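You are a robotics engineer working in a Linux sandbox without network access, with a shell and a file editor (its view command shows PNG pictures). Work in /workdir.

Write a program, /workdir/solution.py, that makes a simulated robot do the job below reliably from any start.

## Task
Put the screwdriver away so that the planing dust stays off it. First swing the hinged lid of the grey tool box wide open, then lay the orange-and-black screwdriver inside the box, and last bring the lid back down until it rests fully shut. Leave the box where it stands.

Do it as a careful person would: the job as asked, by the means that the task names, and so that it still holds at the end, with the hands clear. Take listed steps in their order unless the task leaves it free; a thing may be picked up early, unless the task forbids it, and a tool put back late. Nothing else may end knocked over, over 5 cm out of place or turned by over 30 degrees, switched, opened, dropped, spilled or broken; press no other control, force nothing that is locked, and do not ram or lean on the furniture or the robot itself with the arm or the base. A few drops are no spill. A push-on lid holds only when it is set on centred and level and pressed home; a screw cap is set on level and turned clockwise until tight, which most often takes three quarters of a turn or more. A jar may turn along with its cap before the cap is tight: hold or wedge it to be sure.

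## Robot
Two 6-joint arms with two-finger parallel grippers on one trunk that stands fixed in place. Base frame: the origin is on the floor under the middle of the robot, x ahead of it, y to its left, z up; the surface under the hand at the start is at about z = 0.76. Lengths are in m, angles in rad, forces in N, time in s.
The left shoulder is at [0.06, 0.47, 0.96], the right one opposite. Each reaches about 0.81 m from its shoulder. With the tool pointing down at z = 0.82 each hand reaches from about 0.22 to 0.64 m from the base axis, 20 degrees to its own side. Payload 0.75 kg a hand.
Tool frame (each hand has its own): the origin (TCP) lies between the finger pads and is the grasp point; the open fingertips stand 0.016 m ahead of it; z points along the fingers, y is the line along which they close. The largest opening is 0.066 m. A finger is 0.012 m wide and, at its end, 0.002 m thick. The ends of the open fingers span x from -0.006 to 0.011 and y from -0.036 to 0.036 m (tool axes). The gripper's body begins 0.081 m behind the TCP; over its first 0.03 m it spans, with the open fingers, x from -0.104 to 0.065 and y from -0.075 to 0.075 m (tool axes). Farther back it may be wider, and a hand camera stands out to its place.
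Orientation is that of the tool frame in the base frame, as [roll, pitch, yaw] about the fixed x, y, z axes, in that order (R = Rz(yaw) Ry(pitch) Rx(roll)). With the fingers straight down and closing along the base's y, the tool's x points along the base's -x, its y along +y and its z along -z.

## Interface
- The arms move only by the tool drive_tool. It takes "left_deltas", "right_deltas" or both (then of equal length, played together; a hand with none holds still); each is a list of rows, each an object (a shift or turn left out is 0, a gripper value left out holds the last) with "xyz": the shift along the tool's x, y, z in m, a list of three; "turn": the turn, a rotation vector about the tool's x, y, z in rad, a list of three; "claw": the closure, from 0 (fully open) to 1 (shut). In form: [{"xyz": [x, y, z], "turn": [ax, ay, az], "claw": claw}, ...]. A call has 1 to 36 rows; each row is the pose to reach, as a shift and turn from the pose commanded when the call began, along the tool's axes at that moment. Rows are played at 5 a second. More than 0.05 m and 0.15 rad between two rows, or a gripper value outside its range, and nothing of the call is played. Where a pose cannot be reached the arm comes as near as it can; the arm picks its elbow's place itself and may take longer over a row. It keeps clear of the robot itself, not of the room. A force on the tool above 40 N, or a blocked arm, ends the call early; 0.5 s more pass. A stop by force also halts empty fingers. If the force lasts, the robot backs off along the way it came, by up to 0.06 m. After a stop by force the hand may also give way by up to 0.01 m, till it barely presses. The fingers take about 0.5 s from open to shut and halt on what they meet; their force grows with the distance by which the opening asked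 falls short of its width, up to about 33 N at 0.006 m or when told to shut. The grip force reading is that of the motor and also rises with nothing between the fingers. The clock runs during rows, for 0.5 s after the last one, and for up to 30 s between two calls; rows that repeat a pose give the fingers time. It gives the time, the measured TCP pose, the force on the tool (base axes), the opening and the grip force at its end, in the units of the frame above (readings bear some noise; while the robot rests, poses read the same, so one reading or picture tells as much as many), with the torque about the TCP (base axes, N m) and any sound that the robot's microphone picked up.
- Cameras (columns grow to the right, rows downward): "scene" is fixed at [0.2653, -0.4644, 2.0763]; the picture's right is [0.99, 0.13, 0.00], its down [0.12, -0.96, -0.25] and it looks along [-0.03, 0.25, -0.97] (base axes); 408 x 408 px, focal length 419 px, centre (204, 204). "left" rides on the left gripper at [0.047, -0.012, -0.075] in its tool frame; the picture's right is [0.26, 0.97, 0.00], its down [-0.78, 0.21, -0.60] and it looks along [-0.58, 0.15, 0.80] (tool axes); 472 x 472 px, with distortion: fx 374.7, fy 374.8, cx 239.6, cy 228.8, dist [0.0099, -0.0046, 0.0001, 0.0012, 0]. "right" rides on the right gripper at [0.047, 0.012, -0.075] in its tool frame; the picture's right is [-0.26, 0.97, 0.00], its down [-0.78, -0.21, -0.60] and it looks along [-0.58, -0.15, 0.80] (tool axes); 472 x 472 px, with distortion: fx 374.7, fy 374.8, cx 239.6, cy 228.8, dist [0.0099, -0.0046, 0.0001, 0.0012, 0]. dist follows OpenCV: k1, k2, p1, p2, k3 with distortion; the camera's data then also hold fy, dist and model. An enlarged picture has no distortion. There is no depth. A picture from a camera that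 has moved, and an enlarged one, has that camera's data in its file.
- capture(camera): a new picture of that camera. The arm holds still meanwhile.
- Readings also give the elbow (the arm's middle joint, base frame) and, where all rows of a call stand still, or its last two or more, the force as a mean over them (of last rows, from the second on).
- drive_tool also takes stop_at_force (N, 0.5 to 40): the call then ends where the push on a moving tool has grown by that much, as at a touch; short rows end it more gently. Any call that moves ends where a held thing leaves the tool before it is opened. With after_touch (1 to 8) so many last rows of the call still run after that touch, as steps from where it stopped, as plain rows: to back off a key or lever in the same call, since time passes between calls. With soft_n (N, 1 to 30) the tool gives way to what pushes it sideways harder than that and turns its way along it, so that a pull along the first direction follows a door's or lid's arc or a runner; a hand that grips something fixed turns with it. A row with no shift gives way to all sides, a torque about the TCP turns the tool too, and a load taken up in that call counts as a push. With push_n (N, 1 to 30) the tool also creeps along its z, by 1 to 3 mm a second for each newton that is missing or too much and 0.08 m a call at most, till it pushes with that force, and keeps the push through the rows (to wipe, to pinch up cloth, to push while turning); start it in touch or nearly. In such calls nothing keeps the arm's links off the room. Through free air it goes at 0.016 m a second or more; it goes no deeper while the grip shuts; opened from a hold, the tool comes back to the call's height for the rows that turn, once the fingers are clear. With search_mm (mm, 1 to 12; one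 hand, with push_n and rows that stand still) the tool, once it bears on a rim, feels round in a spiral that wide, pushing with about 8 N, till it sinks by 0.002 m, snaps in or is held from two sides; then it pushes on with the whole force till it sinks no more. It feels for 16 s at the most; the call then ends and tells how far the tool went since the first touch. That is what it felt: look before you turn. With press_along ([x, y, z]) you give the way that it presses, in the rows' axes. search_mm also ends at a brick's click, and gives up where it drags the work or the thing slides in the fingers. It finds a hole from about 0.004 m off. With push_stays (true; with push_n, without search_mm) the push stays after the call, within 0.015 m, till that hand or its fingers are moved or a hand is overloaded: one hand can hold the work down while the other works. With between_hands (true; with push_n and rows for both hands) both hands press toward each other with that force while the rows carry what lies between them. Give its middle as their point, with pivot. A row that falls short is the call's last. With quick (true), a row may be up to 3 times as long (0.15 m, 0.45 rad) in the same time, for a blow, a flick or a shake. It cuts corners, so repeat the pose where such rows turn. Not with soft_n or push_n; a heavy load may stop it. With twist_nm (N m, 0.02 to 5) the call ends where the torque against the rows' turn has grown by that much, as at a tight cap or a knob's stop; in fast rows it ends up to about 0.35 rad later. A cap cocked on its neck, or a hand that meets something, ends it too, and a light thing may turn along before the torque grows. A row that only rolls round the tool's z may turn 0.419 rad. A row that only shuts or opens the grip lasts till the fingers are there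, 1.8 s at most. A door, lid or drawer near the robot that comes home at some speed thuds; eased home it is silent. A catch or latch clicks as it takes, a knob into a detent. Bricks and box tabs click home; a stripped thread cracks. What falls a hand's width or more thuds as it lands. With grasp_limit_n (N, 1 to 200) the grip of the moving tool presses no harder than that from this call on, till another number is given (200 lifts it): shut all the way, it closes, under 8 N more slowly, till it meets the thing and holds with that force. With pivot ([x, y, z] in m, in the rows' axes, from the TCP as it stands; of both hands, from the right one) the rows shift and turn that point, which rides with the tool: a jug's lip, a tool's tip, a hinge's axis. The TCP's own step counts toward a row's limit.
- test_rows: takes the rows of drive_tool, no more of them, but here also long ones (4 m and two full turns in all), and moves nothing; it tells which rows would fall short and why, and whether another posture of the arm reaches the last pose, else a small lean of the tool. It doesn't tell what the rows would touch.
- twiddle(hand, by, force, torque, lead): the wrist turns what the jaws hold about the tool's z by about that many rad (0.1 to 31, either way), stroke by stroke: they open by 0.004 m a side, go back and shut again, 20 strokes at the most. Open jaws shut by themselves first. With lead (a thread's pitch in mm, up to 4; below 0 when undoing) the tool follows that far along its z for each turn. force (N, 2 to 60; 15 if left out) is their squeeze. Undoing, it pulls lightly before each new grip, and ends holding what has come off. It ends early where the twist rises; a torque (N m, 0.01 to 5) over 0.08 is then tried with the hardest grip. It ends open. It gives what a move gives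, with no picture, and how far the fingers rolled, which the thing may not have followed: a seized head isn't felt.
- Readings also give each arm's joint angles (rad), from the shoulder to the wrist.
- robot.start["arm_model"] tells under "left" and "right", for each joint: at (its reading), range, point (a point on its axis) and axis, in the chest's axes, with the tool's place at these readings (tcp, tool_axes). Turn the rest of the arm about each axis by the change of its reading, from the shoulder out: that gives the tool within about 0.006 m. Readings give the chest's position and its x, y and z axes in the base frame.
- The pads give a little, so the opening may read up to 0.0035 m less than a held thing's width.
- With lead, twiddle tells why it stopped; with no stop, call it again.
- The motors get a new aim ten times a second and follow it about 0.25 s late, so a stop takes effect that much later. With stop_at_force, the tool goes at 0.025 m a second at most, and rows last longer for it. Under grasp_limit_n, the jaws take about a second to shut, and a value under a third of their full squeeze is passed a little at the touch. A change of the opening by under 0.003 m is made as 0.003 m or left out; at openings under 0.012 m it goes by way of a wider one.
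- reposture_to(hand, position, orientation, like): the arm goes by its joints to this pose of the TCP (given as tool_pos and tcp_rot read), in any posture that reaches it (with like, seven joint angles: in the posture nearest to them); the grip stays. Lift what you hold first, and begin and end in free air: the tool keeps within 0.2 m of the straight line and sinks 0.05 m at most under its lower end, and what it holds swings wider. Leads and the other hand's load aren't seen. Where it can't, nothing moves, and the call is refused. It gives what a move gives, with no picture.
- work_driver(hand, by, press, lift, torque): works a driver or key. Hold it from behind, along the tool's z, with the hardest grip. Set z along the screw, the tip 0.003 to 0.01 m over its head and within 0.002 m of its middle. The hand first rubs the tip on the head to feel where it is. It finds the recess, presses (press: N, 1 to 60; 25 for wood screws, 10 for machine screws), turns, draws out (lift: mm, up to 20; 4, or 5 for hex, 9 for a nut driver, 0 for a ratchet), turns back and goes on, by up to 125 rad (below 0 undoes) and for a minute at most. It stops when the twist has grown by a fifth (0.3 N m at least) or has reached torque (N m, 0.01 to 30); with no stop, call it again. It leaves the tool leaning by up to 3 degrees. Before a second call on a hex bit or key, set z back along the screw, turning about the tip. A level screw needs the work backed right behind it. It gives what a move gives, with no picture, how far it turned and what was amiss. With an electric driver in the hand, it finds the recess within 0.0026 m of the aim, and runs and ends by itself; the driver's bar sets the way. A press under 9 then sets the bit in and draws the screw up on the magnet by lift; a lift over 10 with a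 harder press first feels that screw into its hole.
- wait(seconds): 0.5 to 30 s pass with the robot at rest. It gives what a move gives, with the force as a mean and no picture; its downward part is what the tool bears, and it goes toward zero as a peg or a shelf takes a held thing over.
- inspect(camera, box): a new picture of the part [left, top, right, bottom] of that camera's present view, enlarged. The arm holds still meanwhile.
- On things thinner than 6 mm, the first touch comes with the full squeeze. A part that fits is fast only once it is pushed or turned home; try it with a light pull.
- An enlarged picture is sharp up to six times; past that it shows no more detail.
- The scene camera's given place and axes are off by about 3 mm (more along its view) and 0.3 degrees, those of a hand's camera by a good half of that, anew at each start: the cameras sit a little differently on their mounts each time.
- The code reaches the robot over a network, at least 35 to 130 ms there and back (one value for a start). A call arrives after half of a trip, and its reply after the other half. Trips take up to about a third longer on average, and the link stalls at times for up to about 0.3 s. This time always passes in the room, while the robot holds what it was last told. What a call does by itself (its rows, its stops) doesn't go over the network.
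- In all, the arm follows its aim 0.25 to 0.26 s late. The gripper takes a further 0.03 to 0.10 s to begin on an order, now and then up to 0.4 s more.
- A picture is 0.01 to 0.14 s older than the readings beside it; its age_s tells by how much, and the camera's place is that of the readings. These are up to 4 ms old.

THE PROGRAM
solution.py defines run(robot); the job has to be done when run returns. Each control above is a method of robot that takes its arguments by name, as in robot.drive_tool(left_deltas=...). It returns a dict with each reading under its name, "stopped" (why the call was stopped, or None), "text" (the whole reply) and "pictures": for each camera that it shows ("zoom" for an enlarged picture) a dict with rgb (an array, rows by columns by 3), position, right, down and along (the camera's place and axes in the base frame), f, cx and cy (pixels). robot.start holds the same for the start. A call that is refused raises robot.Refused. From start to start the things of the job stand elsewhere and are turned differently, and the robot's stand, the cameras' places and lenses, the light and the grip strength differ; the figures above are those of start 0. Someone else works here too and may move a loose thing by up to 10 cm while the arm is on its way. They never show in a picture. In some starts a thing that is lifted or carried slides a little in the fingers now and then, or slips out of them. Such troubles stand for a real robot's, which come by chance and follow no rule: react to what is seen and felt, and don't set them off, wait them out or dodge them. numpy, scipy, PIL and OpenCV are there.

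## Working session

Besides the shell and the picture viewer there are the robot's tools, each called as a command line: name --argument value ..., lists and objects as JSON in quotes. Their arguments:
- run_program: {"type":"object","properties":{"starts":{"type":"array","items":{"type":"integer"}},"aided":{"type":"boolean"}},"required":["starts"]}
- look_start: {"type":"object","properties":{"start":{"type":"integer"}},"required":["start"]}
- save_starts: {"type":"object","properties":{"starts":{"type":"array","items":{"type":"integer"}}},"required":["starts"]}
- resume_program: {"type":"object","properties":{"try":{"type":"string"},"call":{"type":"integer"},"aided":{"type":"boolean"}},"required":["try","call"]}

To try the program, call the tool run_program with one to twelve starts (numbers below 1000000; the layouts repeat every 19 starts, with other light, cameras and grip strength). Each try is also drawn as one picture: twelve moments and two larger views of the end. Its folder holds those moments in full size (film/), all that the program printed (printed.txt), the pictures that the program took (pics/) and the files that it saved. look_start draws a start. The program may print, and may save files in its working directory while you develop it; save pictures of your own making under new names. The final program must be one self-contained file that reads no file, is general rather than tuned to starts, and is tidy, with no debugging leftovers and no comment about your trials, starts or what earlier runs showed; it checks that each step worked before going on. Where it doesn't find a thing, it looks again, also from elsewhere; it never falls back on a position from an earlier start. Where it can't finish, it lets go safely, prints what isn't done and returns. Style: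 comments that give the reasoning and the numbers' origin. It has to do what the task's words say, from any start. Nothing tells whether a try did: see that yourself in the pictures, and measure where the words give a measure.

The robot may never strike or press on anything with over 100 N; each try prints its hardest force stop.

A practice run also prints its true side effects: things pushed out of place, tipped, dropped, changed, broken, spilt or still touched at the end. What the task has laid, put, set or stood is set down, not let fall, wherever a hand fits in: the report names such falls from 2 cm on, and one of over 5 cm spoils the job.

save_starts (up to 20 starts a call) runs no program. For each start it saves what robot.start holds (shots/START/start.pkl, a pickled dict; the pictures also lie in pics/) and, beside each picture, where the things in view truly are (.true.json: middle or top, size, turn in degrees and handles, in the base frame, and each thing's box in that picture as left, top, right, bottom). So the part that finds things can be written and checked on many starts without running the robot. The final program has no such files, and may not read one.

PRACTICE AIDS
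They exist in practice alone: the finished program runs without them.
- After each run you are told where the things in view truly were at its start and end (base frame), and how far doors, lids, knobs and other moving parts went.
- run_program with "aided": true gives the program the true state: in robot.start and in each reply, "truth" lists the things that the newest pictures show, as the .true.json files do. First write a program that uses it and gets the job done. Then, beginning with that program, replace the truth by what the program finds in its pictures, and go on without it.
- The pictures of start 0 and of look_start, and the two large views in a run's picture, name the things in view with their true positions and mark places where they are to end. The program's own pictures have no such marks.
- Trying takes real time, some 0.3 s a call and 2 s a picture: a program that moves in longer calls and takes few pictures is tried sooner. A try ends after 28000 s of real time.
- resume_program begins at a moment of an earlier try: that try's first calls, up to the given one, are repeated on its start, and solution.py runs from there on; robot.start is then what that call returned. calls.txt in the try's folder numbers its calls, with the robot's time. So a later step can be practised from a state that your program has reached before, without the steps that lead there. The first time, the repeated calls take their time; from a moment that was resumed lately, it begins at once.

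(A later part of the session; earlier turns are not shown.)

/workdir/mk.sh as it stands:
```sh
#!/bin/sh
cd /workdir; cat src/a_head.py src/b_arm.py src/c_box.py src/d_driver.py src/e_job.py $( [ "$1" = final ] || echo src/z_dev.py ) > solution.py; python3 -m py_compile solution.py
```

```bash
cd /workdir; sed -n 1,400p src/e_job.py
```

```text
# ---------------------------------------------------------------- looking

AJAR = 2.3           # degrees; the lid rests on its catch there
FREE = AJAR + 0.5
GOOD_SHARE = 0.45    # true fits find 0.55 to 0.8 of the edges


def box_in_photo(photo, doubt, hidden=False):
    """The box's place, its axes and the lid's angle, searched for all over the table; or None.
    The camera's height may be off by `doubt`. From above, a lid that is ajar looks shut."""
    middle = vec(0.37, 0.05, TABLE_Z)
    fit = BoxFit(photo, middle, np.eye(3), np.zeros(3), vec(0.3, 0.3, doubt, doubt, doubt, 1), hidden)
    cell = 2 if photo.focal[0] < 520 * np.linalg.norm(photo.pos - middle) else 3
    places = [np.r_[-about_z(yaw) @ vec(x, y, 0), 0, 0, np.radians(yaw)]
              for x in np.linspace(-0.12, 0.12, 4) for y in np.linspace(-0.28, 0.28, 8)
              for yaw in range(-32, 33, 4)]
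    _, share, state = max((fit.search([np.r_[place, lid] for place in places], np.r_[np.zeros(6), lid], cell)
                           for lid in (0, WIDE_OPEN)), key=lambda result: result[1])
    if share < GOOD_SHARE:
        return None
    rot = about_z(-np.degrees(state[5]))
    return middle - rot @ vec(*state[:2], 0), rot, state[6]


def locate_box(rig):
    """Find the box by the scene camera, or else by a hand's, and return the lid's angle."""
    rig.left.park()
    rig.right.park()
    found = box_in_photo(rig.photo("scene"), 0.002)
    for hand in (rig.left, rig.right):
        if not found:
            hand.hover(-50 * hand.outward, -50 * hand.outward)
            hand.grip(OPEN)
            found = box_in_photo(rig.photo(hand.side), 0.03, finger_mask(hand))
            hand.park()
    if not found:
        raise Unfinished("the tool box was not found")
    rig.box_pos, rig.box_rot, lid = found
    if not rig.touched:    # whatever moved it so far was not the robot
        rig.home = rig.box_pos, rig.box_rot
    return lid


def sight(hand, guesses, wide):
    """Fit the box in a new picture of this hand's camera, from each of these believed states.
    `wide` is for a new posture, where the readings may be off by 30 mm and 8 degrees."""
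    box_rot = hand.error_rot.T @ hand.rig.box_rot
    fit = BoxFit(hand.rig.photo(hand.side), hand.read_pos - box_rot @ hand.pos, box_rot, hand.pos,
                 np.repeat([0.012, 0.06] if wide else [0.0045, 0.03], 3), finger_mask(hand))
    if wide:
        tilts = (-6, -2, 2, 6)
        changes = np.array([np.r_[fit.axes[:, 2] * depth, fit.axes @ np.radians([nod, pan, roll]), 0]
                            for depth in (-0.014, 0, 0.014) for nod in tilts for pan in tilts
                            for roll in np.linspace(-10, 10, 9)])
        fits = [fit.search(guess + changes, guess, 3) for guess in guesses]
    else:
        fits = [fit.refine(guess, guess) for guess in guesses]
    _, share, state = max(fits, key=lambda result: result[0])
    return state if share > GOOD_SHARE else None


def look(hand, lids, wide=False):
    """Measure where the hand truly is and return the lid's angle, which is near one of `lids`."""
    guesses = [np.r_[np.zeros(6), lid] for lid in lids]
    state = sight(hand, guesses, wide)
    if state is None:    # once more, from a little higher
        hand.shift([0, 0, 0.02] if wide else [0, 0, 0])
        state = sight(hand, guesses, True)
    if state is None:
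        raise Unfinished(f"the {hand.side} camera did not find the tool box")
    box_rot = hand.rig.box_rot
    hand.error_pos = hand.error_pos + box_rot @ state[:3]
    hand.error_rot = box_rot @ turn(state[3:6]) @ box_rot.T @ hand.error_rot
    return state[6]


def come_to_see(hand, pos, rot, above, lids):
    """Take up a new posture from `above` it (the arm follows a descent closely, a rise not) and
    look."""
    hand.forget()
    if not (hand.swing_to(*hand.as_read(pos + above, rot)) and hand.go(pos, rot, claw=OPEN)):
        if np.linalg.norm(hand.pos - pos) > 0.04:
            raise Unfinished(f"the {hand.side} hand was stopped on its way to the tool box")
    return look(hand, lids, wide=True)


def withdraw(hand):
    """Back off and park. The swing to the parking place dips, so it begins well clear of the lid."""
    if hand.parked:
        return
    if hand.rig.box_pos is not None:
        upright = hand.rot[2, 2] < -0.74    # steeper than any pose at the lid
        if not upright:    # the fingers may be under the lid
            hand.shift(-0.06 * hand.rot[:, 2] * [1, 1, 0], step=0.015)
        hand.shift([0, 0, max(0.28 - hand.pos[2], 0)])
        if upright:
            hand.shift([0, hand.outward * max(0.33 - hand.outward * hand.pos[1], 0), 0])
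        elif abs(hand.pos[1]) < HALF_LENGTH:
            hand.shift([0, 0.1 * hand.outward, max(0.43 - hand.pos[2], 0)])
    hand.park()


# ---------------------------------------------------------------- the lid

# The catch may hold more than the empty box weighs, so the left hand lifts the tab while the right
# keeps the body down. Neither can follow the lid's whole arc without dragging the box, so from 15
# degrees on the lid rides on shut fingers, which reach in from both ends like rods.
HOOK_TIP = vec(-HALF_WIDTH, -0.01, 0.125)    # under the tab, a little toward the right hand
LOWER_TIP = vec(0, -JAW, TIP)
END_LOOK = vec(0, -0.045, 0.04)
PROP_ANGLE = 22


def front_rot(rig):
    """The left hand square to the box's front, unless that takes its wrist, 0.25 m behind the
    fingers, past the end of its reach at y = -0.06. Any flatter, it meets the robot's platform."""
    tab = rig.box_pos + rig.box_rot @ HOOK_TIP
    most = np.degrees(np.arcsin(np.clip((tab[1] + 0.06) / 0.25, -1, 1)))
    return side_on(np.clip(most - heading(rig.box_rot[:, 0]), -20, 0), 6)


def end_rot(rig):
    """The right hand square to the box's end: its fingertips hold on the wall only within about 15
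    degrees of that. On a box turned clockwise it splits the difference, to stay off the robot."""
    return side_on(90 - min(heading(rig.box_rot[:, 0]), 0) / 2, 8)


def under_lid(rig, degrees, out=0.0):
    """The pose at which the right hand's shut fingers bear the lid's rim at this angle, or `out`
    of it along the fingers. They taper, and are 20 mm from their axis where the rim lies on them."""
    rot = side_on(np.interp(degrees, [20, 60], [heading(end_rot(rig)[:, 2]), 80]), 8)
    tip = vec(-0.06, -0.168, RIM_Z - np.interp(degrees, [30, 90], [0.02, 0.012]))
    return on_lid(tip, degrees) - rot[:, 2] * (TIP + out), rot


def behind_lid(degrees, out=0.0):
    """The same for the left hand's fingers, against the lid's top."""
    rot = side_on(-78, 8) @ about_z(180)
    return on_lid(vec(-0.055, 0.165, LID_Z + 0.014), degrees) - rot[:, 2] * (TIP + out), rot


def end_view(hand):
    """A pose, in the posture of the two above, from which the camera sees both box and lid."""
    rot = side_on(-90 * hand.outward, 12) @ about_z(90 + 90 * hand.outward)
    return vec(-0.085, 0.31 * hand.outward, 0.18), rot


def see_end(hand, lid):
    return come_to_see(hand, *end_view(hand), vec(0, 0.03 * hand.outward, 0.13), [lid])


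def front_view(rig):
    rot = front_rot(rig)
    return HOOK_TIP + [0, 0, 0.06] - 0.082 * rot[:, 2], rot


def see_front(hand):
    come_to_see(hand, *front_view(hand.rig), vec(0, 0.04, 0.14), [0, AJAR])
    return see_seam(hand)


def see_seam(hand):
    """Whether the lid is shut or ajar, as its angle. The lid's rim hides the 8 mm between the two
    from any camera but one that is near and low, so the fingertips go to 14 mm before the tab."""
    rot = front_rot(hand.rig)
    for offset in ([-0.04, 0, 0.02], [-0.018, 0, 0.007]):
        hand.go(HOOK_TIP - rot @ LOWER_TIP + offset, rot, step=0.01)
        lid = look(hand, [0, AJAR], wide=True)
    return AJAR if lid > AJAR / 2 else 0


class Hook:
    """The left hand's lower fingertip under the tab. The jaws stay open, so the camera keeps its
    view; a pinch would have to slant, and then works itself off the tab."""

    def __init__(self, hand, lid):
        self.hand, self.lid, self.rot = hand, lid, front_rot(hand.rig)
        self.creep = self.twist = 0.0
        pos = on_lid(HOOK_TIP - [0, 0, 0.005], lid) - self.rot @ LOWER_TIP
        for _ in range(4):    # the jaws clear tab and top by only 6 mm each
            hand.go(pos + [-0.014, 0, 0], self.rot, step=0.004)
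            look(hand, [lid])
            if hand.pos[2] < pos[2] + 0.002:
                break
        # The tab is 6 mm deep and the camera judges depth to 3 mm, so the hand goes on until it
        # sees the box give way or its command leads by 10 mm, which is about 8 N.
        hand.rig.touched = True
        hand.shift([pos[0] - 0.002 - hand.pos[0], 0, 0], step=0.004)
        look(hand, [lid])
        untouched = hand.error_pos
        for _ in range(8):
            hand.shift([0.0025, 0, 0], step=0.004)
            look(hand, [lid])
            given = (untouched - hand.error_pos) @ hand.rig.box_rot[:, 0]
            if given > 0.0012 or hand.lead[0] > 0.01 or hand.pos[0] > pos[0] + 0.006:
                break
        # Where on the shut lid the fingertip was set, and where it was last seen.
        self.seat = self.spot = np.r_[on_lid(self.tip, -lid)[:2], HOOK_TIP[2]]

    @property
    def tip(self):
        return self.hand.pos + self.hand.rot @ LOWER_TIP

    @property
    def risen(self):
        """By how many degrees the tab has come up, be it with the lid alone or with the whole box."""
        return np.degrees(np.arcsin((self.tip[2] - self.seat[2]) / (HINGE[0] - self.seat[0])))

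    def watch(self):
        """Measure the lid's angle on the body, and how far the fingertip has crept from its seat."""
        hand, guesses = self.hand, []
        for lid in (0, max(self.risen, AJAR)):
            spin = vec(0, np.radians(lid - self.risen), self.twist)
            shift = on_lid(self.spot, lid) - turn(spin) @ hand.rot @ LOWER_TIP - hand.pos
            # The box may have slid sideways by more than one fit's reach, which is 4 mm.
            guesses += [np.r_[shift + [0, slid, 0], spin, lid] for slid in (0.007, 0, -0.007, -0.014, -0.021)]
        state = sight(hand, guesses, False)
        if state is None:
            state = sight(hand, guesses, True)
        if state is None:
            raise Unfinished("the left camera lost the tab")
        self.twist, self.lid = state[5:]
        self.spot = on_lid(hand.pos + state[:3] + turn(state[3:6]) @ hand.rot @ LOWER_TIP, -self.lid)
        self.creep = max(self.seat[0] - self.spot[0], 0)
        if self.spot[2] > self.seat[2] + 0.005:
            raise Unfinished("the tab slipped off the finger")

    def step(self, degrees):
        """Move the tab by this angle from where it has got to; the arm sticks and then starts."""
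        hand = self.hand
        arc = on_lid(self.seat, self.risen + degrees) - on_lid(self.seat, self.risen)
        if self.lid > FREE:
            aside = (self.seat[1] - self.spot[1]) / 3
        else:
            # The arm reaches across from the left. By its joints' stiffness it pulls straight up
            # when the command leads by 0.14 mm to the right for each millimetre upward.
            lead = hand.aim_pos - hand.read_pos + arc
            aside = -0.14 * lead[2] - lead[1]
        hand.go(self.tip + arc + [self.creep, aside, 0] - self.rot @ LOWER_TIP, self.rot, step=0.004)


def on_seam(rig, degrees, offset):
    """The right hand's pose with its fingertips next to the seam, near the front of the box's end,
    when the box is tipped back by this angle. At this slope the tips need little pressure to hold."""
    rot = about_y(degrees) @ side_on(heading(end_rot(rig)[:, 2]), 42)
    return on_lid(vec(-0.07, -HALF_LENGTH, RIM_Z) + offset, degrees) - rot[:, 2] * TIP, rot


def push_body_down(rig, hook, harder):
    """The right fingertips slide down the end of the tipped box, catch on the body's rim in the
    seam and push the body back onto the table. The left hand only holds still, so the friction in
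    its joints works for it."""
    left, right = rig.left, rig.right
    tilt, slid = hook.risen, hook.tip[1] - hook.spot[1]
    right.go(*on_seam(rig, tilt, [0, slid - 0.015, 0.022]), step=0.006, claw=SHUT)
    hook.watch()
    if hook.lid > FREE:    # a catch near the limit gives with time
        right.go(*on_seam(rig, 0, END_LOOK), claw=OPEN)
        return
    # With a lead toward the robot, the fingertips drag the tab onto the hook rather than off it.
    right.go(*on_seam(rig, tilt, [-0.002 - right.lead[0], slid - 0.002, 0.011]), step=0.004)
    right.shift([0, 0.005 + harder, 0], step=0.003)
    for _ in range(18):
        # The left hand leans against the right one's push, unless it nears the end of the tab.
        follow = [hook.creep, 0.001 if hook.spot[1] < -0.027 else -0.0004,
                  0.002 * np.clip(tilt - hook.risen, 0, 2)]
        whole = rig.drive({right: right.aim_by([0, 0.001, -0.003]), left: left.aim_by(follow)}, step=0.003)
        hook.watch()
        tip = right.pos + TIP * right.rot[:, 2]
        if hook.lid > FREE or tip[2] < RIM_Z or not whole:
            break
    right.error_pos = right.error_pos - rig.box_rot[:, 1] * (tip[1] + HALF_LENGTH)    # the box has slid
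    right.shift([0, -0.005, max(-right.lead[2], 0) + 0.004], step=0.004)
    right.shift([0, -0.035, 0.01], step=0.006)
    right.go(*on_seam(rig, 0, END_LOOK), claw=OPEN)


def lift_lid(rig, hook):
    """Raise the tab. A catch of over 7 N lets the whole box tip instead of the lid."""
    pushes = 0
    for _ in range(40):
        if hook.lid > FREE:
            for _ in range(3):    # the jolt of the catch may have shaken the finger half off
                if hook.creep > 0.002:
                    hook.step(0)
                    hook.watch()
            if hook.risen > 14:
                return
            hook.step(3)
        elif hook.risen < 3.5:
            hook.step(3 if hook.risen < 1.5 else 1.8)
        elif pushes < 3:
            push_body_down(rig, hook, 0.002 * pushes)
            pushes += 1
        else:
            break
        if hook.risen > 1:
            hook.watch()
    for _ in range(8):
        if hook.risen > 0:
            hook.step(-2)
    raise Unfinished("the lid's catch did not give")


def lower_lid(rig, degrees):
    """Bring the lid down on the right hand's fingers, and let it slide off their taper."""
    right = rig.right
    for angle in np.linspace(degrees, 14, int((degrees - 14) / 8) + 2)[1:]:
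        right.go(*under_lid(rig, angle), step=0.008)
    rot = end_rot(rig)
    for out, height in ((0.005, 0.140), (0.015, 0.133), (0.025, 0.129), (0.035, 0.128), (0.06, 0.128)):
        right.go(vec(-0.06, -0.168, height) - rot[:, 2] * (TIP + out), rot, step=0.003)


def carry_lid(rig, angles):
    """Take the lid over its point of balance, near 68 degrees, between the fingers of both hands.
    They leave it 11 degrees of play, so that they never squeeze it."""
    for angle in angles:
        if not rig.drive({rig.right: rig.right.aim_for(*under_lid(rig, min(angle, 90))),
                          rig.left: rig.left.aim_for(*behind_lid(angle + 11))}, step=0.008):
            print("A hand fell short along the lid's arc.")


def open_lid(rig):
    left, right = rig.left, rig.right
    come_to_see(right, *on_seam(rig, 0, [0, -0.07, 0.06]), vec(0, -0.01, 0.14), [0, AJAR])
    lid = see_front(left)
    right.go(*on_seam(rig, 0, END_LOOK), step=0.01)
    look(right, [lid])
    hook = Hook(left, lid)
    lift_lid(rig, hook)
    lid = look(right, [hook.risen], wide=True)
    if lid < 10:
        raise Unfinished("the lid did not come up")
    # The fingers go in 6 mm under the rim: once they bear it, going deeper would drag the box.
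    right.go(*under_lid(rig, lid + 4, 0.06), claw=SHUT)
    right.go(*under_lid(rig, lid - 2, 0.042), step=0.006)
    right.go(*under_lid(rig, lid - 2), step=0.006)
    left.shift([-0.025, 0, 0], step=0.008)
    right.reach(*under_lid(rig, PROP_ANGLE), step=0.008)
    withdraw(left)
    try:
        if see_end(left, PROP_ANGLE) < PROP_ANGLE - 8:
            raise Unfinished("the lid does not lie on the right hand's fingers")
    except Unfinished:
        lower_lid(rig, PROP_ANGLE)
        raise

    left.go(*behind_lid(70, 0.1), claw=SHUT)
    left.reach(*behind_lid(70))
    for angle in (28, 36, 44, 51, 58):
        right.go(*under_lid(rig, angle), step=0.008)
    carry_lid(rig, (66, 74, 82, 90, 98, 104))
    rig.drive({right: right.aim_for(*under_lid(rig, 90, 0.1)), left: left.aim_for(*behind_lid(115, 0.1))})
    left.go(*end_view(left), claw=OPEN)
    if look(left, [WIDE_OPEN], wide=True) < WIDE_OPEN - 10:
        raise Unfinished("the lid did not come wide open")


def on_wall(hand):
    """The hand from above, with its jaws on both sides of the open box's front wall."""
    return vec(0.002 - HALF_WIDTH, 0.15 * hand.outward, RIM_Z - 0.008), top_down(-90 * hand.outward)


def drift(rig):
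    """By how much the robot has shifted the box, at the end that has moved most."""
    ends = np.array([[0, -HALF_LENGTH, 0], [0, HALF_LENGTH, 0]])
    return np.linalg.norm(rig.box_pos - rig.home[0] + ends @ (rig.box_rot - rig.home[1]).T, axis=1).max()


def put_back(rig):
    """The empty box slides at 6 N, so forcing its catch shifts it by a centimetre or two. Both hands
    pinch its front wall and slide it back to where it stood."""
    hands = rig.left, rig.right
    for hand in hands:
        pos, rot = on_wall(hand)
        outward = vec(0, hand.outward, 0)
        come_to_see(hand, pos + 0.07 * outward + [0.04, 0, 0.12], rot, 0.1 * outward + 0.06 * UP, [WIDE_OPEN])
        hand.go(pos + 0.05 * UP, rot)
        look(hand, [WIDE_OPEN])
        hand.go(pos + 0.03 * UP, rot)
        hand.reach(pos, rot, step=0.01)
    rig.drive({hand: hand.aim_by([0, 0, 0]) for hand in hands}, claw=SHUT, hold=4)
    rig.box_pos, rig.box_rot = rig.home
    for _ in range(3):
        if not rig.drive({hand: hand.aim_for(*on_wall(hand)) for hand in hands}, step=0.005):
            break
    # With its lead taken back, a hand does not jump when it lets go.
    rig.drive({hand: hand.aim_by(-hand.lead * [1, 1, 0]) for hand in hands}, claw=OPEN, hold=3)


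def press_home(left):
    """Press on the lid's front edge, harder and harder, until the catch clicks."""
    rot = side_on(0, 45)
    pos = vec(-0.08, 0.03, LID_Z) - rot[:, 2] * TIP
    left.shift([-0.04, 0, 0], step=0.015)
    left.reach(pos + [-0.06, 0, 0.05], rot, within=0.01, claw=SHUT)
    left.go(pos + [0, 0, 0.015], rot)
    left.rig.clicked = False
    for _ in range(10):
```

```bash
cd /workdir; sed -n 400,800p src/e_job.py; cat src/z_dev.py src/z_drop.py; cat st.sh lg.sh seg.sh
```

```text
    for _ in range(10):
        if not left.shift([0, 0, -0.01], step=0.005) or left.rig.clicked:
            break
    left.reach(pos + [0, 0, 0.04], rot, within=0.02)
    left.go(pos + [-0.06, 0, 0.04], rot, claw=OPEN)
    left.go(*front_view(left.rig))
    look(left, [0, AJAR], wide=True)


def shut_lid(rig, lid):
    left, right = rig.left, rig.right
    if lid > 90:
        for hand in (left, right):
            see_end(hand, WIDE_OPEN)
        rig.drive({right: right.aim_for(*under_lid(rig, 88, 0.1)), left: left.aim_for(*behind_lid(115, 0.1))},
                  claw=SHUT)
        left.reach(*behind_lid(115))
        right.reach(*under_lid(rig, 88))
        carry_lid(rig, (93, 85, 77, 69, 61, 53, 45))
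        left.go(*behind_lid(62, 0.1))
        rig.clicked = False
        lower_lid(rig, 45)
        withdraw(right)
        left.go(*end_view(left), claw=OPEN)
        withdraw(left)
    if see_front(left) or not rig.clicked:
        press_home(left)
        if see_seam(left):
            raise Unfinished("the lid's catch did not take")


# ---------------------------------------------------------------- the screwdriver

# The handle's middle and the tip's heading in the box frame, and whether it lies in the box.
Sighting = collections.namedtuple("Sighting", "middle yaw inside")
# The hand on the handle, in degrees: turned about the vertical, leaning toward the camera's side
# (the butt, when it is not turned) and rolled to the side.
Hold = collections.namedtuple("Hold", "twist lean roll")

# The gripper's body and the backs of its fingers, in tool axes.
GRIPPER = np.array([[x, y, z] for x in np.linspace(-0.104, 0.065, 7) for y in np.linspace(-0.075, 0.075, 5)
                    for z in (-0.081, -0.11, -0.14)]
                   + [[x, y, -0.04] for x in (-0.015, 0.015) for y in (-0.05, 0.05)])
PLATFORM_X, PLATFORM_Z = 0.18, 0.83    # the front edge of the robot's own platform, in the base frame
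GRIP_DEPTH = 0.005    # the handle's axis beyond the TCP when the fingertips are 4 mm over the table
CARRY_Z = 0.22        # the shaft clears the rim even when it droops by 35 degrees
# From so far behind and above the handle, both orange parts show between the fingers.
LOOK_OFFSETS = vec(-0.1, 0, 0.2), vec(-0.05, 0, 0.11), vec(-0.04, 0, 0.055)


def over_box(point):
    """Within the outline of the box's foot, which is 7 mm smaller than its rim."""
    return abs(point[0]) < HALF_WIDTH - 0.007 and abs(point[1]) < HALF_LENGTH - 0.007


def clearance(rig, pos, rot, inside):
    """How far the gripper stays from the table, the platform, the open lid and the box's walls."""
    points = pos + GRIPPER @ rot.T
    platform = ((rig.box_pos + points @ rig.box_rot.T)[:, ::2] - [PLATFORM_X, PLATFORM_Z]).max(1)
    lid = (np.abs(on_lid(points, -WIDE_OPEN) - [0, 0, 0.16]) - [HALF_WIDTH, HALF_LENGTH, 0.04]).max(1)
    aside = (np.abs(points[:, :2]) - [HALF_WIDTH, HALF_LENGTH]).max(1) * (-1 if inside else 1)
    return np.min([points[:, 2], platform, lid, np.maximum(aside, points[:, 2] - RIM_Z)])


def grasp_pose(seen, hold):
    rot = about_z(seen.yaw + hold.twist) @ about_x(hold.roll) @ about_y(-hold.lean) @ top_down(0)
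    return seen.middle - GRIP_DEPTH * rot[:, 2], rot


def stretch(rig):
    """From 0 for a box near the right shoulder to 1 for one at the end of the arm's reach."""
    spot = rig.box_pos + rig.box_rot @ vec(0, -0.1, 0)
    return np.interp(np.linalg.norm((spot - rig.right.kinematics.points[1])[:2]), [0.52, 0.6], [0, 1])


def laying_pose(rig, lean=0):
    """The screwdriver along the box's floor, tip to the left. The gripper's body dips under the
    rim, so it goes in the middle of the box's width and keeps off the end wall. A far box is in
    reach only with a lean of 15 degrees; the handle pivots in the jaws as it lands."""
    lean = np.clip(lean, 15 * stretch(rig), 18)
    room = 0.065 / np.cos(np.radians(lean)) + 0.1 * np.tan(np.radians(lean)) + 0.04 - 0.018 * stretch(rig)
    return grasp_pose(Sighting(vec(0, room - HALF_LENGTH, FLOOR_Z + AXIS_Z), 90, True), Hold(0, lean, 0))


def screwdriver_from_above(rig):
    """A sighting by the scene camera, or None. The orange parts are only a few pixels wide, so the
    table is searched in enlarged squares of half a metre."""
    photo = rig.photo("scene")
    for y in (-0.4, -0.1, -0.65, 0.2, 0.5):
        local = (rig.box_pos + [0, y, 0] - photo.pos) @ photo.rot
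        half = min(0.25 * photo.focal[0] / local[2], min(photo.rgb.shape[:2]) / 2)
        middle = np.clip(photo.pixels(local), half, np.subtract(photo.rgb.shape[1::-1], half))
        square = np.r_[middle - half, middle + half].astype(int).tolist()
        zoom = Photo(rig.call("inspect", camera="scene", box=square)["pictures"]["zoom"])
        found = fit_screwdriver(zoom, TABLE_Z + AXIS_Z, 0.002)
        if found:
            middle = rig.box_rot.T @ (found[0] - rig.box_pos)
            return Sighting(middle, heading(rig.box_rot.T @ found[1]), over_box(middle))
    return None


def screwdriver_from_hand(hand):
    """The same by a hand's camera, as that hand must go to meet it."""
    photo = hand.rig.photo(hand.side)
    doubt = 0.01 + 0.05 * hand.pos[2]    # the camera's tilt is uncertain, too
    found = fit_screwdriver(photo, TABLE_Z + AXIS_Z - hand.error_pos[2], doubt)
    if not found:
        return None
    to_box = hand.rig.box_rot.T @ hand.error_rot
    middle, eye = hand.pos + (np.array([found[0], photo.pos]) - hand.read_pos) @ to_box.T
    # From afar the place may be 5 cm off, but what has been seen does not lie behind a wall.
    hidden = BoxEdges.walled_off(eye, np.array([[*middle[:2], 2 * AXIS_Z]]), FLOOR_Z, RIM_Z)[0]
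    return Sighting(middle, heading(to_box @ found[1]), over_box(middle) and not hidden)


def screwdriver_from_around(rig):
    """The same from several sides, for when the box or its lid hides it from the scene camera."""
    hand = rig.right
    for yaw, facing in ((-30, 70), (15, 15), (45, 45), (50, -45)):
        hand.hover(yaw, facing)
        hand.grip(OPEN)
        seen = screwdriver_from_hand(hand)
        if seen:
            return seen
    hand.park()
    return None


def wrist_angle(hand, pos, rot):
    """The last joint's angle at this pose of the box frame, or None if the arm cannot take the pose
    or rise from it. With the fingers down it is the arm's heading less the camera's."""
    pos, rot = hand.as_read(pos, rot)
    slew = hand.kinematics.slew(pos, rot)
    angles = [slew, 0.5, 1.5, 0, 1.1, (slew - np.radians(heading(rot[:, 0]))) % (2 * np.pi) - np.pi]
    for height in (0.1, 0):
        angles, miss = hand.kinematics.inverse(pos + height * UP, rot, angles)
        if miss > 0.001:
            return None
    return angles[5]


def plan_hold(rig, seen, wrist=None):
    """The plainest hold that keeps the gripper off the box and is in the arm's reach, if need be
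    within a quarter turn of the angle `wrist`. The last joint lacks 20 degrees of a full turn; a
    twist makes up for them, as the closing jaws turn the handle. Next to a wall, where a rolled
    hand lacks more, the handle can be taken from its other end."""
    def cost(hold):
        # 30 mm cover the hand's errors; a millimetre less counts as much as two degrees more.
        lack = max(0.03 - clearance(rig, *grasp_pose(seen, hold), seen.inside), 0)
        return np.linalg.norm([2000 * lack, hold.lean - best_lean, hold.roll]) + min(2 * abs(hold.twist), 45)

    best_lean = 15 * stretch(rig)
    tilts = [(lean, roll) for lean in range(-27, 37, 3) for roll in range(-33, 34, 3) if np.hypot(lean, roll) < 40]
    twists = [0, -10, 10, -20, 20]
    if not seen.inside and cost(Hold(0, 0, 0)) > 30:
        twists.append(180)
    holds = [hold for twist in twists for hold in sorted((Hold(twist, *tilt) for tilt in tilts), key=cost)[:8]]
    for hold in sorted(holds, key=cost):
        angle = wrist_angle(rig.right, *grasp_pose(seen, hold))
        if angle is not None and (wrist is None or abs(angle - wrist) < np.pi / 2):
            return hold
    raise Unfinished("the hand cannot get at the screwdriver")


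def viewpoint(rig, seen, hold, offset):
    """The pose for a look at the handle; nearer to it if the lid is in the way."""
    pos, rot = grasp_pose(seen, hold)
    axes = about_z(seen.yaw + hold.twist) @ about_x(hold.roll) @ about_y(-hold.lean / 2)
    for share in (1, 0.75, 0.5):
        view = pos + axes @ (offset * [share, 1, 1])
        if (rig.box_pos + rig.box_rot @ view)[0] < PLATFORM_X + 0.065:
            view[2] = max(view[2], PLATFORM_Z - TABLE_Z + TIP + 0.025)
        if clearance(rig, view, rot, seen.inside) > 0.02:
            break
    return view, rot


def close_in(rig, seen):
    """Come down over the handle, looking again at each height, as someone may have moved it.
    Returns the last sighting and the hold for it."""
    hand = rig.right
    hand.forget()
    hold = plan_hold(rig, seen)
    pos, rot = grasp_pose(seen, hold)
    hand.swing_to(*hand.as_read(pos + [0, 0, 0.24], rot))
    for offset in LOOK_OFFSETS:
        last = offset is LOOK_OFFSETS[-1]
        for _ in range(3):
            view = viewpoint(rig, seen, hold, offset)
            if not last and clearance(rig, *view, seen.inside) < 0.005:
                break
            hand.go(*view, claw=OPEN)
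            again = screwdriver_from_hand(hand)
            if not again and last:
                raise Unfinished("the screwdriver is not where it was seen")
            if not again:
                break
            moved = np.linalg.norm(again.middle - seen.middle)
            seen = again._replace(inside=seen.inside)
            hold = plan_hold(rig, seen, hand.angles[5])
            if moved < 0.02 + 0.1 * offset[2]:
                break
    return seen, hold


def touch_down(hand, way):
    """Go on by `way` at a time until the hand bears on something. Sticking joints hold it back, too,
    but only while the command is still above it."""
    for _ in range(15):
        before = hand.pos
        if hand.lead[2] < -0.01 or not hand.shift(way, step=0.003):
            break
        if (hand.pos - before) @ way < way @ way / 2 and hand.lead[2] < -0.001:
            break


def move_jaws(hand, claw):
    """Fingertips that press on a surface jam as they move, so the command's lead is taken back."""
    for _ in range(3):
        hand.shift([0, 0, 0.003 + max(-hand.lead[2], 0)], step=0.005)
        if hand.grip(claw):
            break


def take_hold(hand, pos, rot):
    """Bring the jaws down on both sides of the handle until they touch the table, for the deepest
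    hold, and shut them. At 54 mm they leave it 10 mm a side and keep off what lies next to it."""
    above = pos - 0.055 * rot[:, 2]
    hand.go(vec(*above[:2], max(above[2], hand.pos[2])), rot, claw=NARROW)
    hand.reach(above, rot)
    stance = 0.012 * abs(rot[2, 1])    # a rolled hand comes to stand on its lower finger
    for height in (0.03, 0.015, 0.002):
        if not hand.arrive(pos - (height + stance) * rot[:, 2], rot, step=0.006) or hand.lead[2] < -0.01:
            break
    else:
        touch_down(hand, 0.003 * rot[:, 2])
    if hand.pos[2] > pos[2] + 0.011 + stance:
        raise Unfinished("the fingers did not get down beside the screwdriver")
    move_jaws(hand, SHUT)


def holds_handle(hand):
    return 0.018 < hand.gap < 0.042    # it is 24 to 34 mm thick


def lower(hand, pos, rot):
    """Lower the screwdriver until it bears on what is under it. True if that is near the pose; a
    handle that has slid in the jaws bears up to 2 cm early."""
    for height in (0.06, 0.03, 0.012):
        if hand.pos[2] > pos[2] + height and hand.lead[2] > -0.01:
            hand.go(pos + [0, 0, height], rot, step=0.012)
    touch_down(hand, -0.004 * UP)
    return hand.pos[2] < pos[2] + 0.028


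def let_go(hand, pos, rot):
    move_jaws(hand, NARROW)
    hand.go(pos + [0, 0, 0.11], rot, step=0.015)


def take_from_wall(hand):
    """Set the screwdriver down 8 cm further from the box, where any hold has room."""
    core = vec(HALF_WIDTH - 0.04, HALF_LENGTH - 0.04, 1)
    pos, rot = hand.pos + 0.08 * unit(hand.pos - np.clip(hand.pos, -core, core)), hand.rot
    hand.go(pos + [0, 0, 0.03], rot, step=0.01)
    lower(hand, pos, rot)
    let_go(hand, pos, rot)


def carry_into_box(rig, pos, rot):
    """Turn beside the box, where the shaft sweeps clear of the lid and the robot, go in and set the
    screwdriver down. A far box is in reach only low down, so the way in slopes."""
    hand = rig.right
    # The turn is counted by the joints, so that it goes the way that the wrist can follow.
    to_go = 90 + heading(rig.box_rot[:, 0]) - np.degrees(hand.angles[0] - hand.angles[5])
    to_go -= np.clip(to_go, -40, 40)
    route = [(hand.pos + [0, 0, height], hand.rot) for height in (0, 0.06, CARRY_Z - hand.pos[2])]
    route += [(vec(-0.04, -0.33, CARRY_Z), about_z(-angle) @ rot)
              for angle in np.linspace(to_go, 0, int(abs(to_go) / 120) + 2)]
    route += [(vec(0, pos[1] + y, z), rot) for y, z in ((-0.04, 0.175), (0, 0.13), (0, 0.11))]
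    passed = 1
    while passed < len(route) and holds_handle(hand) and hand.arrive(*route[passed], step=0.02):
        passed += 1
    over_middle = passed == len(route) and np.linalg.norm((hand.pos - pos)[:2]) < 0.015
    if over_middle and holds_handle(hand) and lower(hand, pos, rot) and holds_handle(hand):
        let_go(hand, pos, rot)
        return
    trouble = "the hand did not get down into the box" if holds_handle(hand) else "the handle slipped"
    if hand.gap > 0.003:    # whatever the jaws still hold goes back the way it came
        for waypoint in route[passed - 1:0:-1]:
            hand.go(*waypoint, step=0.02)
        lower(hand, *route[0])
        let_go(hand, *route[0])
    raise Unfinished(trouble)


def look_into_box(hand, pos, rot):
    """From behind the laying pose the camera sees most of the floor, and the rim around it."""
    hand.go(pos + rot @ vec(0.05, 0, -0.17), rot, claw=OPEN)
    look(hand, [WIDE_OPEN])
    seen = screwdriver_from_hand(hand)
    return seen if seen and seen.inside and seen.middle[2] < RIM_Z / 2 else None


def stow_screwdriver(rig, attempt):
    hand = rig.right
    # The handle will block the camera, so the hand's error over the box is measured beforehand.
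    pos, rot = laying_pose(rig)
    come_to_see(hand, vec(0, -0.2, 0.24), rot, vec(-0.02, -0.13, 0.06), [WIDE_OPEN])
    seen = look_into_box(hand, pos, rot)
    error = hand.error_pos, hand.error_rot
    withdraw(hand)
    # After a failure the other camera has the first word.
    finders = (screwdriver_from_above, screwdriver_from_around)[::-1 if attempt % 2 else 1]
    seen = seen or finders[0](rig) or finders[1](rig)
    if not seen:
        raise Unfinished("the screwdriver was not found")
    # One that has fallen into the box is picked up and laid anew, while there are attempts to spare.
    if seen.inside and (rig.laid or attempt >= ATTEMPTS - 2):
        if not rig.laid:
            print("The screwdriver fell into the box and could not be picked up again.")
        return
    seen, hold = close_in(rig, seen)
    take_hold(hand, *grasp_pose(seen, hold))
    if hold.twist == 180:
        take_from_wall(hand)
        raise Unfinished("the screwdriver first had to be taken away from the box's wall")
    hand.error_pos, hand.error_rot = error
    pos, rot = laying_pose(rig, hold.lean)
    carry_into_box(rig, pos, rot)
    rig.laid = True
    if not look_into_box(hand, pos, rot):
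        raise Unfinished("the screwdriver was not seen to lie in the box")


# ---------------------------------------------------------------- the job

STEPS = OPEN_LID, STOW, SHUT_LID = "open the lid", "lay the screwdriver in the box", "shut the lid"
ATTEMPTS = 6


def run(robot):
    """Each step starts with a look at how things stand and ends with both hands parked, so a step
    that fails can simply be begun again."""
    rig = Rig(robot)
    step, failures, corrections = OPEN_LID, dict.fromkeys(STEPS, 0), 0
    while step and failures[step] < ATTEMPTS:
        try:
            lid = locate_box(rig)
            if step == OPEN_LID:
                if lid < 90:
                    open_lid(rig)
                step = STOW
            elif step == STOW:
                if lid < 90:
                    step = OPEN_LID
                    raise Unfinished("the lid did not stay open")
                if drift(rig) > 0.012 and corrections < 2:
                    corrections += 1
                    put_back(rig)
                else:
                    rig.touched = False
                    stow_screwdriver(rig, failures[step])
                    step = SHUT_LID
            else:
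                shut_lid(rig, lid)
                step = None
        except (Unfinished, robot.Refused) as trouble:
            print(f"Trying to {step}: {trouble}.")
            failures[step] += 1
        for hand in (rig.right, rig.left):
            with contextlib.suppress(robot.Refused):    # the next look at the box tries again
                withdraw(hand)
    if step:
        print("Not done:", "; ".join(STEPS[STEPS.index(step):]) + ".")
    else:
        print("The screwdriver lies in the tool box and the lid is shut.")


import pickle, traceback
np.set_printoptions(precision=4, suppress=True, linewidth=250)
import builtins
DEV = open('dev.txt', 'w')
def say(*a): builtins.print(*a); builtins.print(*a, file=DEV, flush=True)
def note(*a): builtins.print(*a, file=DEV, flush=True)
RAW = {}; LOG = []; TRUTH = {}; FITS = []; PULL = [None]
_call = Rig.call
def _logged(self, control, **kw):
    try: r = _call(self, control, **kw)
    except Exception as e: note('   !! refused', control, str(e)[:150]); raise
    for t in r.get('truth') or []: TRUTH[t['name']] = t
    import sys
    f = sys._getframe(1); st = []
    while f: st.append(f.f_code.co_name); f = f.f_back
    st = [s for s in st if s not in ('drive', 'go', 'shift', 'reach', 'photo', 'grip', '<module>', 'wrapped', 'both', '_logged')][:2]
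    LOG.append((control, kw, r, dict(box=(self.box_pos, self.box_rot), where=st, **{h.side: (h.error_pos, h.error_rot, h.aim_pos, h.aim_rot) for h in (self.left, self.right)})))
    s = ''
    if control in ('drive_tool', 'reposture_to') and self.box_pos is not None:
        for h in (self.left, self.right):
            if h.side + '_deltas' in kw or kw.get('hand') == h.side:
                s += ' %s %s p%.0f lag %s F %s g%.1f' % (h.side[0], (h.pos * 1000).round().astype(int), -np.degrees(np.arcsin(h.rot[2, 2])), ((h.aim_pos - h.read_pos) * 1000).round().astype(int), np.round(h.reading('force')).astype(int), h.gap * 1000)
        b, l, d = (TRUTH.get(n) for n in ('tool box', 'tool box lid', 'cross screwdriver'))
        if b and l: s += ' | box %s %d t%d lid %.1f' % (b['centre'][:2], b['yaw'], b['tilt'], l['now'])
        if d and any('screw' in x or 'carry_into' in x or 'close_in' in x or 'take_' in x for x in st): s += ' sd %s y%d t%d' % ((self.box_rot.T @ (np.array(d['handles'][0]) - self.box_pos) * 1000).round().astype(int), d['yaw'], d['tilt'])
        note(len(LOG), st[0] + s)
    if r.get('stopped') or 'out of reach' in r['text']: note('   !!', len(LOG), (r['stopped'] or [l for l in r['text'].split('\n') if 'out of reach' in l][0])[:200])
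    for l in r['text'].split('\n'):
        if any(w in l for w in ('sound', 'hear', 'click', 'thud')): note('   ))', len(LOG), l[:120])
    return r
Rig.call = _logged
_refine = BoxFit.refine
def _r(self, *a, **k):
    out = _refine(self, *a, **k); FITS.append(out); return out
BoxFit.refine = _r
def _wrap(name, show):
    fn = RAW[name] = globals()[name]
    def wrapped(*a, **k):
        FITS.clear(); out = fn(*a, **k); note('   ..', len(LOG), name, show(out, *a)); return out
    globals()[name] = wrapped
def _fit(out, *a):
    sc, sh, x = max(FITS, key=lambda f: f[0]); l = TRUTH.get('tool box lid')
    shut = max([f[0] for f in FITS if abs(f[2][6]) < 0.3], default=0); opn = max([f[0] for f in FITS if abs(f[2][6]) >= 0.3], default=0)
    return '[%.0f/%.0f] ' % (shut, opn) + 'score %.0f share %.2f %s %s lid %.1f (%s)' % (sc, sh, (x[:3] * 1000).round(1), np.degrees(x[3:6]).round(1), x[6], l and l['now'])
_wrap('sight', _fit); _wrap('box_in_photo', lambda o, *a: ' '.join('%.0f/%.2f' % max([f[:2] for f in FITS if (f[2][6] > 50) == k]) for k in (False, True)) + ' ' + str(o and (o[0][:2], round(heading(o[1][:, 0]), 1), round(o[2]))))
for _n in ('screwdriver_from_above', 'screwdriver_from_hand'): _wrap(_n, lambda o, *a: o and ((o[0] * 1000).round(1), round(o[1]), bool(o[2])))
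_wrap('plan_hold', lambda o, *a: tuple(o))
print = say
_run = run
def run(robot):
    for t in robot.start.get('truth') or []: TRUTH[t['name']] = t
    try: _run(robot)
    except SystemExit: pass
    except Exception: traceback.print_exc(); print(traceback.format_exc())
    finally: pickle.dump([('start', {}, robot.start, {})] + LOG, open('log.pkl', 'wb'))
_watch = Hook.watch
def _w(self):
    out = _watch(self); note('      watch risen %.1f lid %.1f creep %.1f,%.0f' % (self.risen, self.lid, self.creep * 1000, self.spot[1] * 1000)); return out
Hook.watch = _w

def _stepwrap(name):
    fn = globals()[name]
    def wrapped(rig, *a):
        b, l = TRUTH.get('tool box'), TRUTH.get('tool box lid')
        note('== %s call %d t %.0f' % (name, len(LOG), rig.readings['time_s']), b and 'box %s %s lid %s' % (b['centre'][:2], b['yaw'], l['now']))
        return fn(rig, *a)
    globals()[name] = wrapped
for _n in ('open_lid', 'put_back', 'stow_screwdriver', 'shut_lid'): _stepwrap(_n)

# dev only: let go once on purpose, to exercise the recovery
_holds = holds_handle; DROP = {}
def holds_handle(hand):
    if 'rng' not in DROP:
        DROP['rng'] = np.random.default_rng(int(hand.rig.robot.start['pictures']['scene']['rgb'].sum())); DROP['inside'] = DROP['rng'].random() < 0.5
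    g = DROP['rng']
    if 'done' not in DROP and _holds(hand) and abs(heading(-hand.rot[:, 0]) - 90) < 12 and hand.pos[2] > 0.15 and np.linalg.norm(hand.pos[:2] - ([0, -0.13] if DROP['inside'] else [-0.04, -0.33])) < 0.04:
        DROP['done'] = 1
        if DROP['inside']: hand.go(vec(g.uniform(-0.05, 0.02), -0.13, 0.16), hand.rot)
        else:
            rot = about_z(g.choice([-1, 1]) * g.uniform(90, 100)) @ hand.rot
            hand.go(vec(-0.02, -0.33, 0.22), rot); hand.go(vec(-0.02, -0.255, 0.2), rot); hand.go(vec(-0.02, -0.255, 0.08), rot)
        say('DEV DROP', DROP['inside']); hand.grip(OPEN); hand.grip(SHUT)
    return _holds(hand)
#!/bin/sh
# st.sh run : one-line summary per start
for d in $(ls -d runs/$1_* | sort -t t -k3 -n); do echo "$d: $(grep -c 'at 40 N' $d/dev.txt) stops, $(grep -c refused $d/dev.txt) refused, pushes $(grep -c 'push_body_down r.*g6[56]' $d/dev.txt) | $(grep '^== \|^Trying\|^Not' $d/dev.txt | sed -e 's/== //; s/ call [0-9]* t [0-9]* box//; s/ lid [-0-9.]*$//; s/_screwdriver//; s/_lid//; s/Trying to [^:]*://' | tr '\n' ' ')"; done
#!/bin/sh
# lg.sh run fromcall tocall [width]: compact dev log
awk -v a=$2 -v b=$3 '{n=$1+0; if(n>0)c=n; if(c>=a&&c<=b)print}' runs/$1/dev.txt | grep -v " sight" | sed -e 's/ g66.0//; s/ g65.[0-9]//; s/ g0.0//; s/push_body_down/pbd/; s/\[ */[/g; s/  */ /g; s/ (the readings are from.*//; s/: the force on the tool passed its limit//; s/| box \[/|[/; s/ lid 105.0//; s/screwdriver/sd/g' | awk '/^ watch/{printf " |%s %s %s", $3,$5,$7; next} {printf "\n%s", $0} END{print ""}' | cut -c1-${4:-200}
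#!/bin/sh
# seg.sh run pattern nth before after
n=$(grep -n "$2" runs/$1/dev.txt | sed -n "$3p" | cut -d: -f1); sed -n "$((n-$4)),$((n+$5))p" runs/$1/dev.txt | grep -v " sight" | sed -e 's/\[ */[/g; s/  */ /g; s/ lid 105.0//; s/| box //; s/screwdriver/sd/g; s/carry_into_box/cib/; s/ (the readings are from.*//; s/approached as far as the arm can//; s/array//' | cut -c1-${6:-150}
```

```bash
cd /workdir; ./mk.sh
```

```text
(no output)
```

run_program --starts '[118,124,129,112,137,148,134,150]' --aided true

```text
start 118: the program ran to its end; ended at 357 s after 240 calls; force stops 0; side effects: none; picture: runs/061_start118/film.png
truly, at the start (base frame, m): tool box lid middle [0.354, 0.154, 0.927], turned to -0.0 degrees (shut 0.0, open 105.0); cross screwdriver middle [0.409, -0.226, 0.775], turned -93.0 degrees; tool box middle [0.355, 0.154, 0.821], turned -84.0 degrees
truly, at the end (base frame, m): tool box lid middle [0.352, 0.158, 0.927], turned to -0.0 degrees (shut 0.0, open 105.0); cross screwdriver middle [0.357, 0.132, 0.779], turned 100.0 degrees; tool box middle [0.353, 0.158, 0.822], turned -83.0 degrees
truly, parts that move: tool box lid turns from 0 (shut) to 105 (open) degrees: -0 at the start, -0 to 105 on the way, -0 at the end
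The screwdriver lies in the tool box and the lid is shut.

start 124: the program ran to its end; ended at 314 s after 211 calls; force stops 0; side effects: none; picture: runs/061_start124/film.png
truly, at the start (base frame, m): tool box lid middle [0.393, 0.015, 0.927], turned to -0.0 degrees (shut 0.0, open 105.0); cross screwdriver middle [0.417, -0.255, 0.775], turned 173.0 degrees; tool box middle [0.394, 0.015, 0.821], turned -87.0 degrees
truly, at the end (base frame, m): tool box lid middle [0.402, 0.019, 0.927], turned to -0.0 degrees (shut 0.0, open 105.0); cross screwdriver middle [0.412, -0.011, 0.779], turned 89.0 degrees; tool box middle [0.403, 0.019, 0.822], turned -86.0 degrees
truly, parts that move: tool box lid turns from 0 (shut) to 105 (open) degrees: -0 at the start, -0 to 105 on the way, -0 at the end; planer depth knob turns from 0 (shut) to 300 (open) degrees: 75 at the start, 75 to 75 on the way, 75 at the end; planer front shoe slides from 0 (shut) to 2 (open) mm: 0.5 at the start, 0.5 to 0.5 on the way, 0.5 at the end
Trying to lay the screwdriver in the box: the fingers did not get down beside the screwdriver.
The screwdriver lies in the tool box and the lid is shut.

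start 129: the program ran to its end; ended at 334 s after 243 calls; force stops 0; side effects: none; picture: runs/061_start129/film.png
truly, at the start (base frame, m): tool box lid middle [0.322, 0.171, 0.927], turned to -0.0 degrees (shut 0.0, open 105.0); cross screwdriver middle [0.326, -0.216, 0.775], turned -1.0 degrees; tool box middle [0.323, 0.171, 0.821], turned -86.0 degrees
truly, at the end (base frame, m): tool box lid middle [0.321, 0.171, 0.927], turned to -0.0 degrees (shut 0.0, open 105.0); cross screwdriver middle [0.326, 0.15, 0.779], turned 91.0 degrees; tool box middle [0.322, 0.171, 0.821], turned -85.0 degrees
truly, parts that move: tool box lid turns from 0 (shut) to 105 (open) degrees: -0 at the start, -0 to 105 on the way, -0 at the end
The screwdriver lies in the tool box and the lid is shut.

start 112: the program ran to its end; ended at 331 s after 237 calls; force stops 0; side effects: none; picture: runs/061_start112/film.png
truly, at the start (base frame, m): tool box lid middle [0.424, -0.012, 0.927], turned to -0.0 degrees (shut 0.0, open 105.0); cross screwdriver middle [0.477, -0.363, 0.768], turned -157.0 degrees; tool box middle [0.425, -0.012, 0.821], turned -92.0 degrees
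truly, at the end (base frame, m): tool box lid middle [0.421, -0.009, 0.927], turned to -0.0 degrees (shut 0.0, open 105.0); cross screwdriver middle [0.42, -0.051, 0.772], turned 88.0 degrees; tool box middle [0.422, -0.009, 0.822], turned -92.0 degrees
truly, parts that move: tool box lid turns from 0 (shut) to 105 (open) degrees: -0 at the start, -0 to 105 on the way, -0 at the end
The screwdriver lies in the tool box and the lid is shut.

start 137: the program ran to its end; ended at 305 s after 202 calls; force stops 0; side effects: none; picture: runs/061_start137/film.png
truly, at the start (base frame, m): tool box lid middle [0.354, 0.154, 0.927], turned to -0.0 degrees (shut 0.0, open 105.0); cross screwdriver middle [0.409, -0.226, 0.775], turned -93.0 degrees; tool box middle [0.355, 0.154, 0.821], turned -84.0 degrees
truly, at the end (base frame, m): tool box lid middle [0.362, 0.154, 0.927], turned to -0.0 degrees (shut 0.0, open 105.0); cross screwdriver middle [0.368, 0.13, 0.779], turned 98.0 degrees; tool box middle [0.363, 0.154, 0.822], turned -82.0 degrees
truly, parts that move: tool box lid turns from 0 (shut) to 105 (open) degrees: -0 at the start, -0 to 105 on the way, -0 at the end
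The screwdriver lies in the tool box and the lid is shut.

start 148: the program ran to its end; ended at 335 s after 242 calls; force stops 0; side effects: none; picture: runs/061_start148/film.png
truly, at the start (base frame, m): tool box lid middle [0.322, 0.171, 0.927], turned to -0.0 degrees (shut 0.0, open 105.0); cross screwdriver middle [0.326, -0.216, 0.775], turned -1.0 degrees; tool box middle [0.323, 0.171, 0.821], turned -86.0 degrees
truly, at the end (base frame, m): tool box lid middle [0.323, 0.178, 0.927], turned to -0.0 degrees (shut 0.0, open 105.0); cross screwdriver middle [0.337, 0.155, 0.779], turned 92.0 degrees; tool box middle [0.324, 0.178, 0.822], turned -84.0 degrees
truly, parts that move: tool box lid turns from 0 (shut) to 105 (open) degrees: -0 at the start, -0 to 105 on the way, -0 at the end
The screwdriver lies in the tool box and the lid is shut.

start 134: the program ran to its end; ended at 382 s after 269 calls; force stops 0; side effects: none; picture: runs/061_start134/film.png
truly, at the start (base frame, m): tool box lid middle [0.332, 0.064, 0.927], turned to -0.0 degrees (shut 0.0, open 105.0); cross screwdriver middle [0.373, -0.444, 0.775], turned -98.0 degrees; tool box middle [0.333, 0.064, 0.821], turned -81.0 degrees
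truly, at the end (base frame, m): tool box lid middle [0.326, 0.068, 0.927], turned to -0.0 degrees (shut 0.0, open 105.0); cross screwdriver middle [0.332, 0.038, 0.779], turned 103.0 degrees; tool box middle [0.327, 0.069, 0.822], turned -80.0 degrees
truly, parts that move: tool box lid turns from 0 (shut) to 105 (open) degrees: -0 at the start, -0 to 105 on the way, -0 at the end
Trying to lay the screwdriver in the box: the handle slipped.
The screwdriver lies in the tool box and the lid is shut.

start 150: the program ran to its end; ended at 273 s after 185 calls; force stops 0; side effects: none; picture: runs/061_start150/film.png
truly, at the start (base frame, m): tool box lid middle [0.424, -0.012, 0.927], turned to -0.0 degrees (shut 0.0, open 105.0); cross screwdriver middle [0.477, -0.363, 0.768], turned -157.0 degrees; tool box middle [0.425, -0.012, 0.821], turned -92.0 degrees
truly, at the end (base frame, m): tool box lid middle [0.431, -0.012, 0.927], turned to -0.0 degrees (shut 0.0, open 105.0); cross screwdriver middle [0.43, -0.049, 0.772], turned 90.0 degrees; tool box middle [0.432, -0.012, 0.822], turned -90.0 degrees
truly, parts that move: tool box lid turns from 0 (shut) to 105 (open) degrees: -0 at the start, -0 to 105 on the way, -0 at the end
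The screwdriver lies in the tool box and the lid is shut.
```

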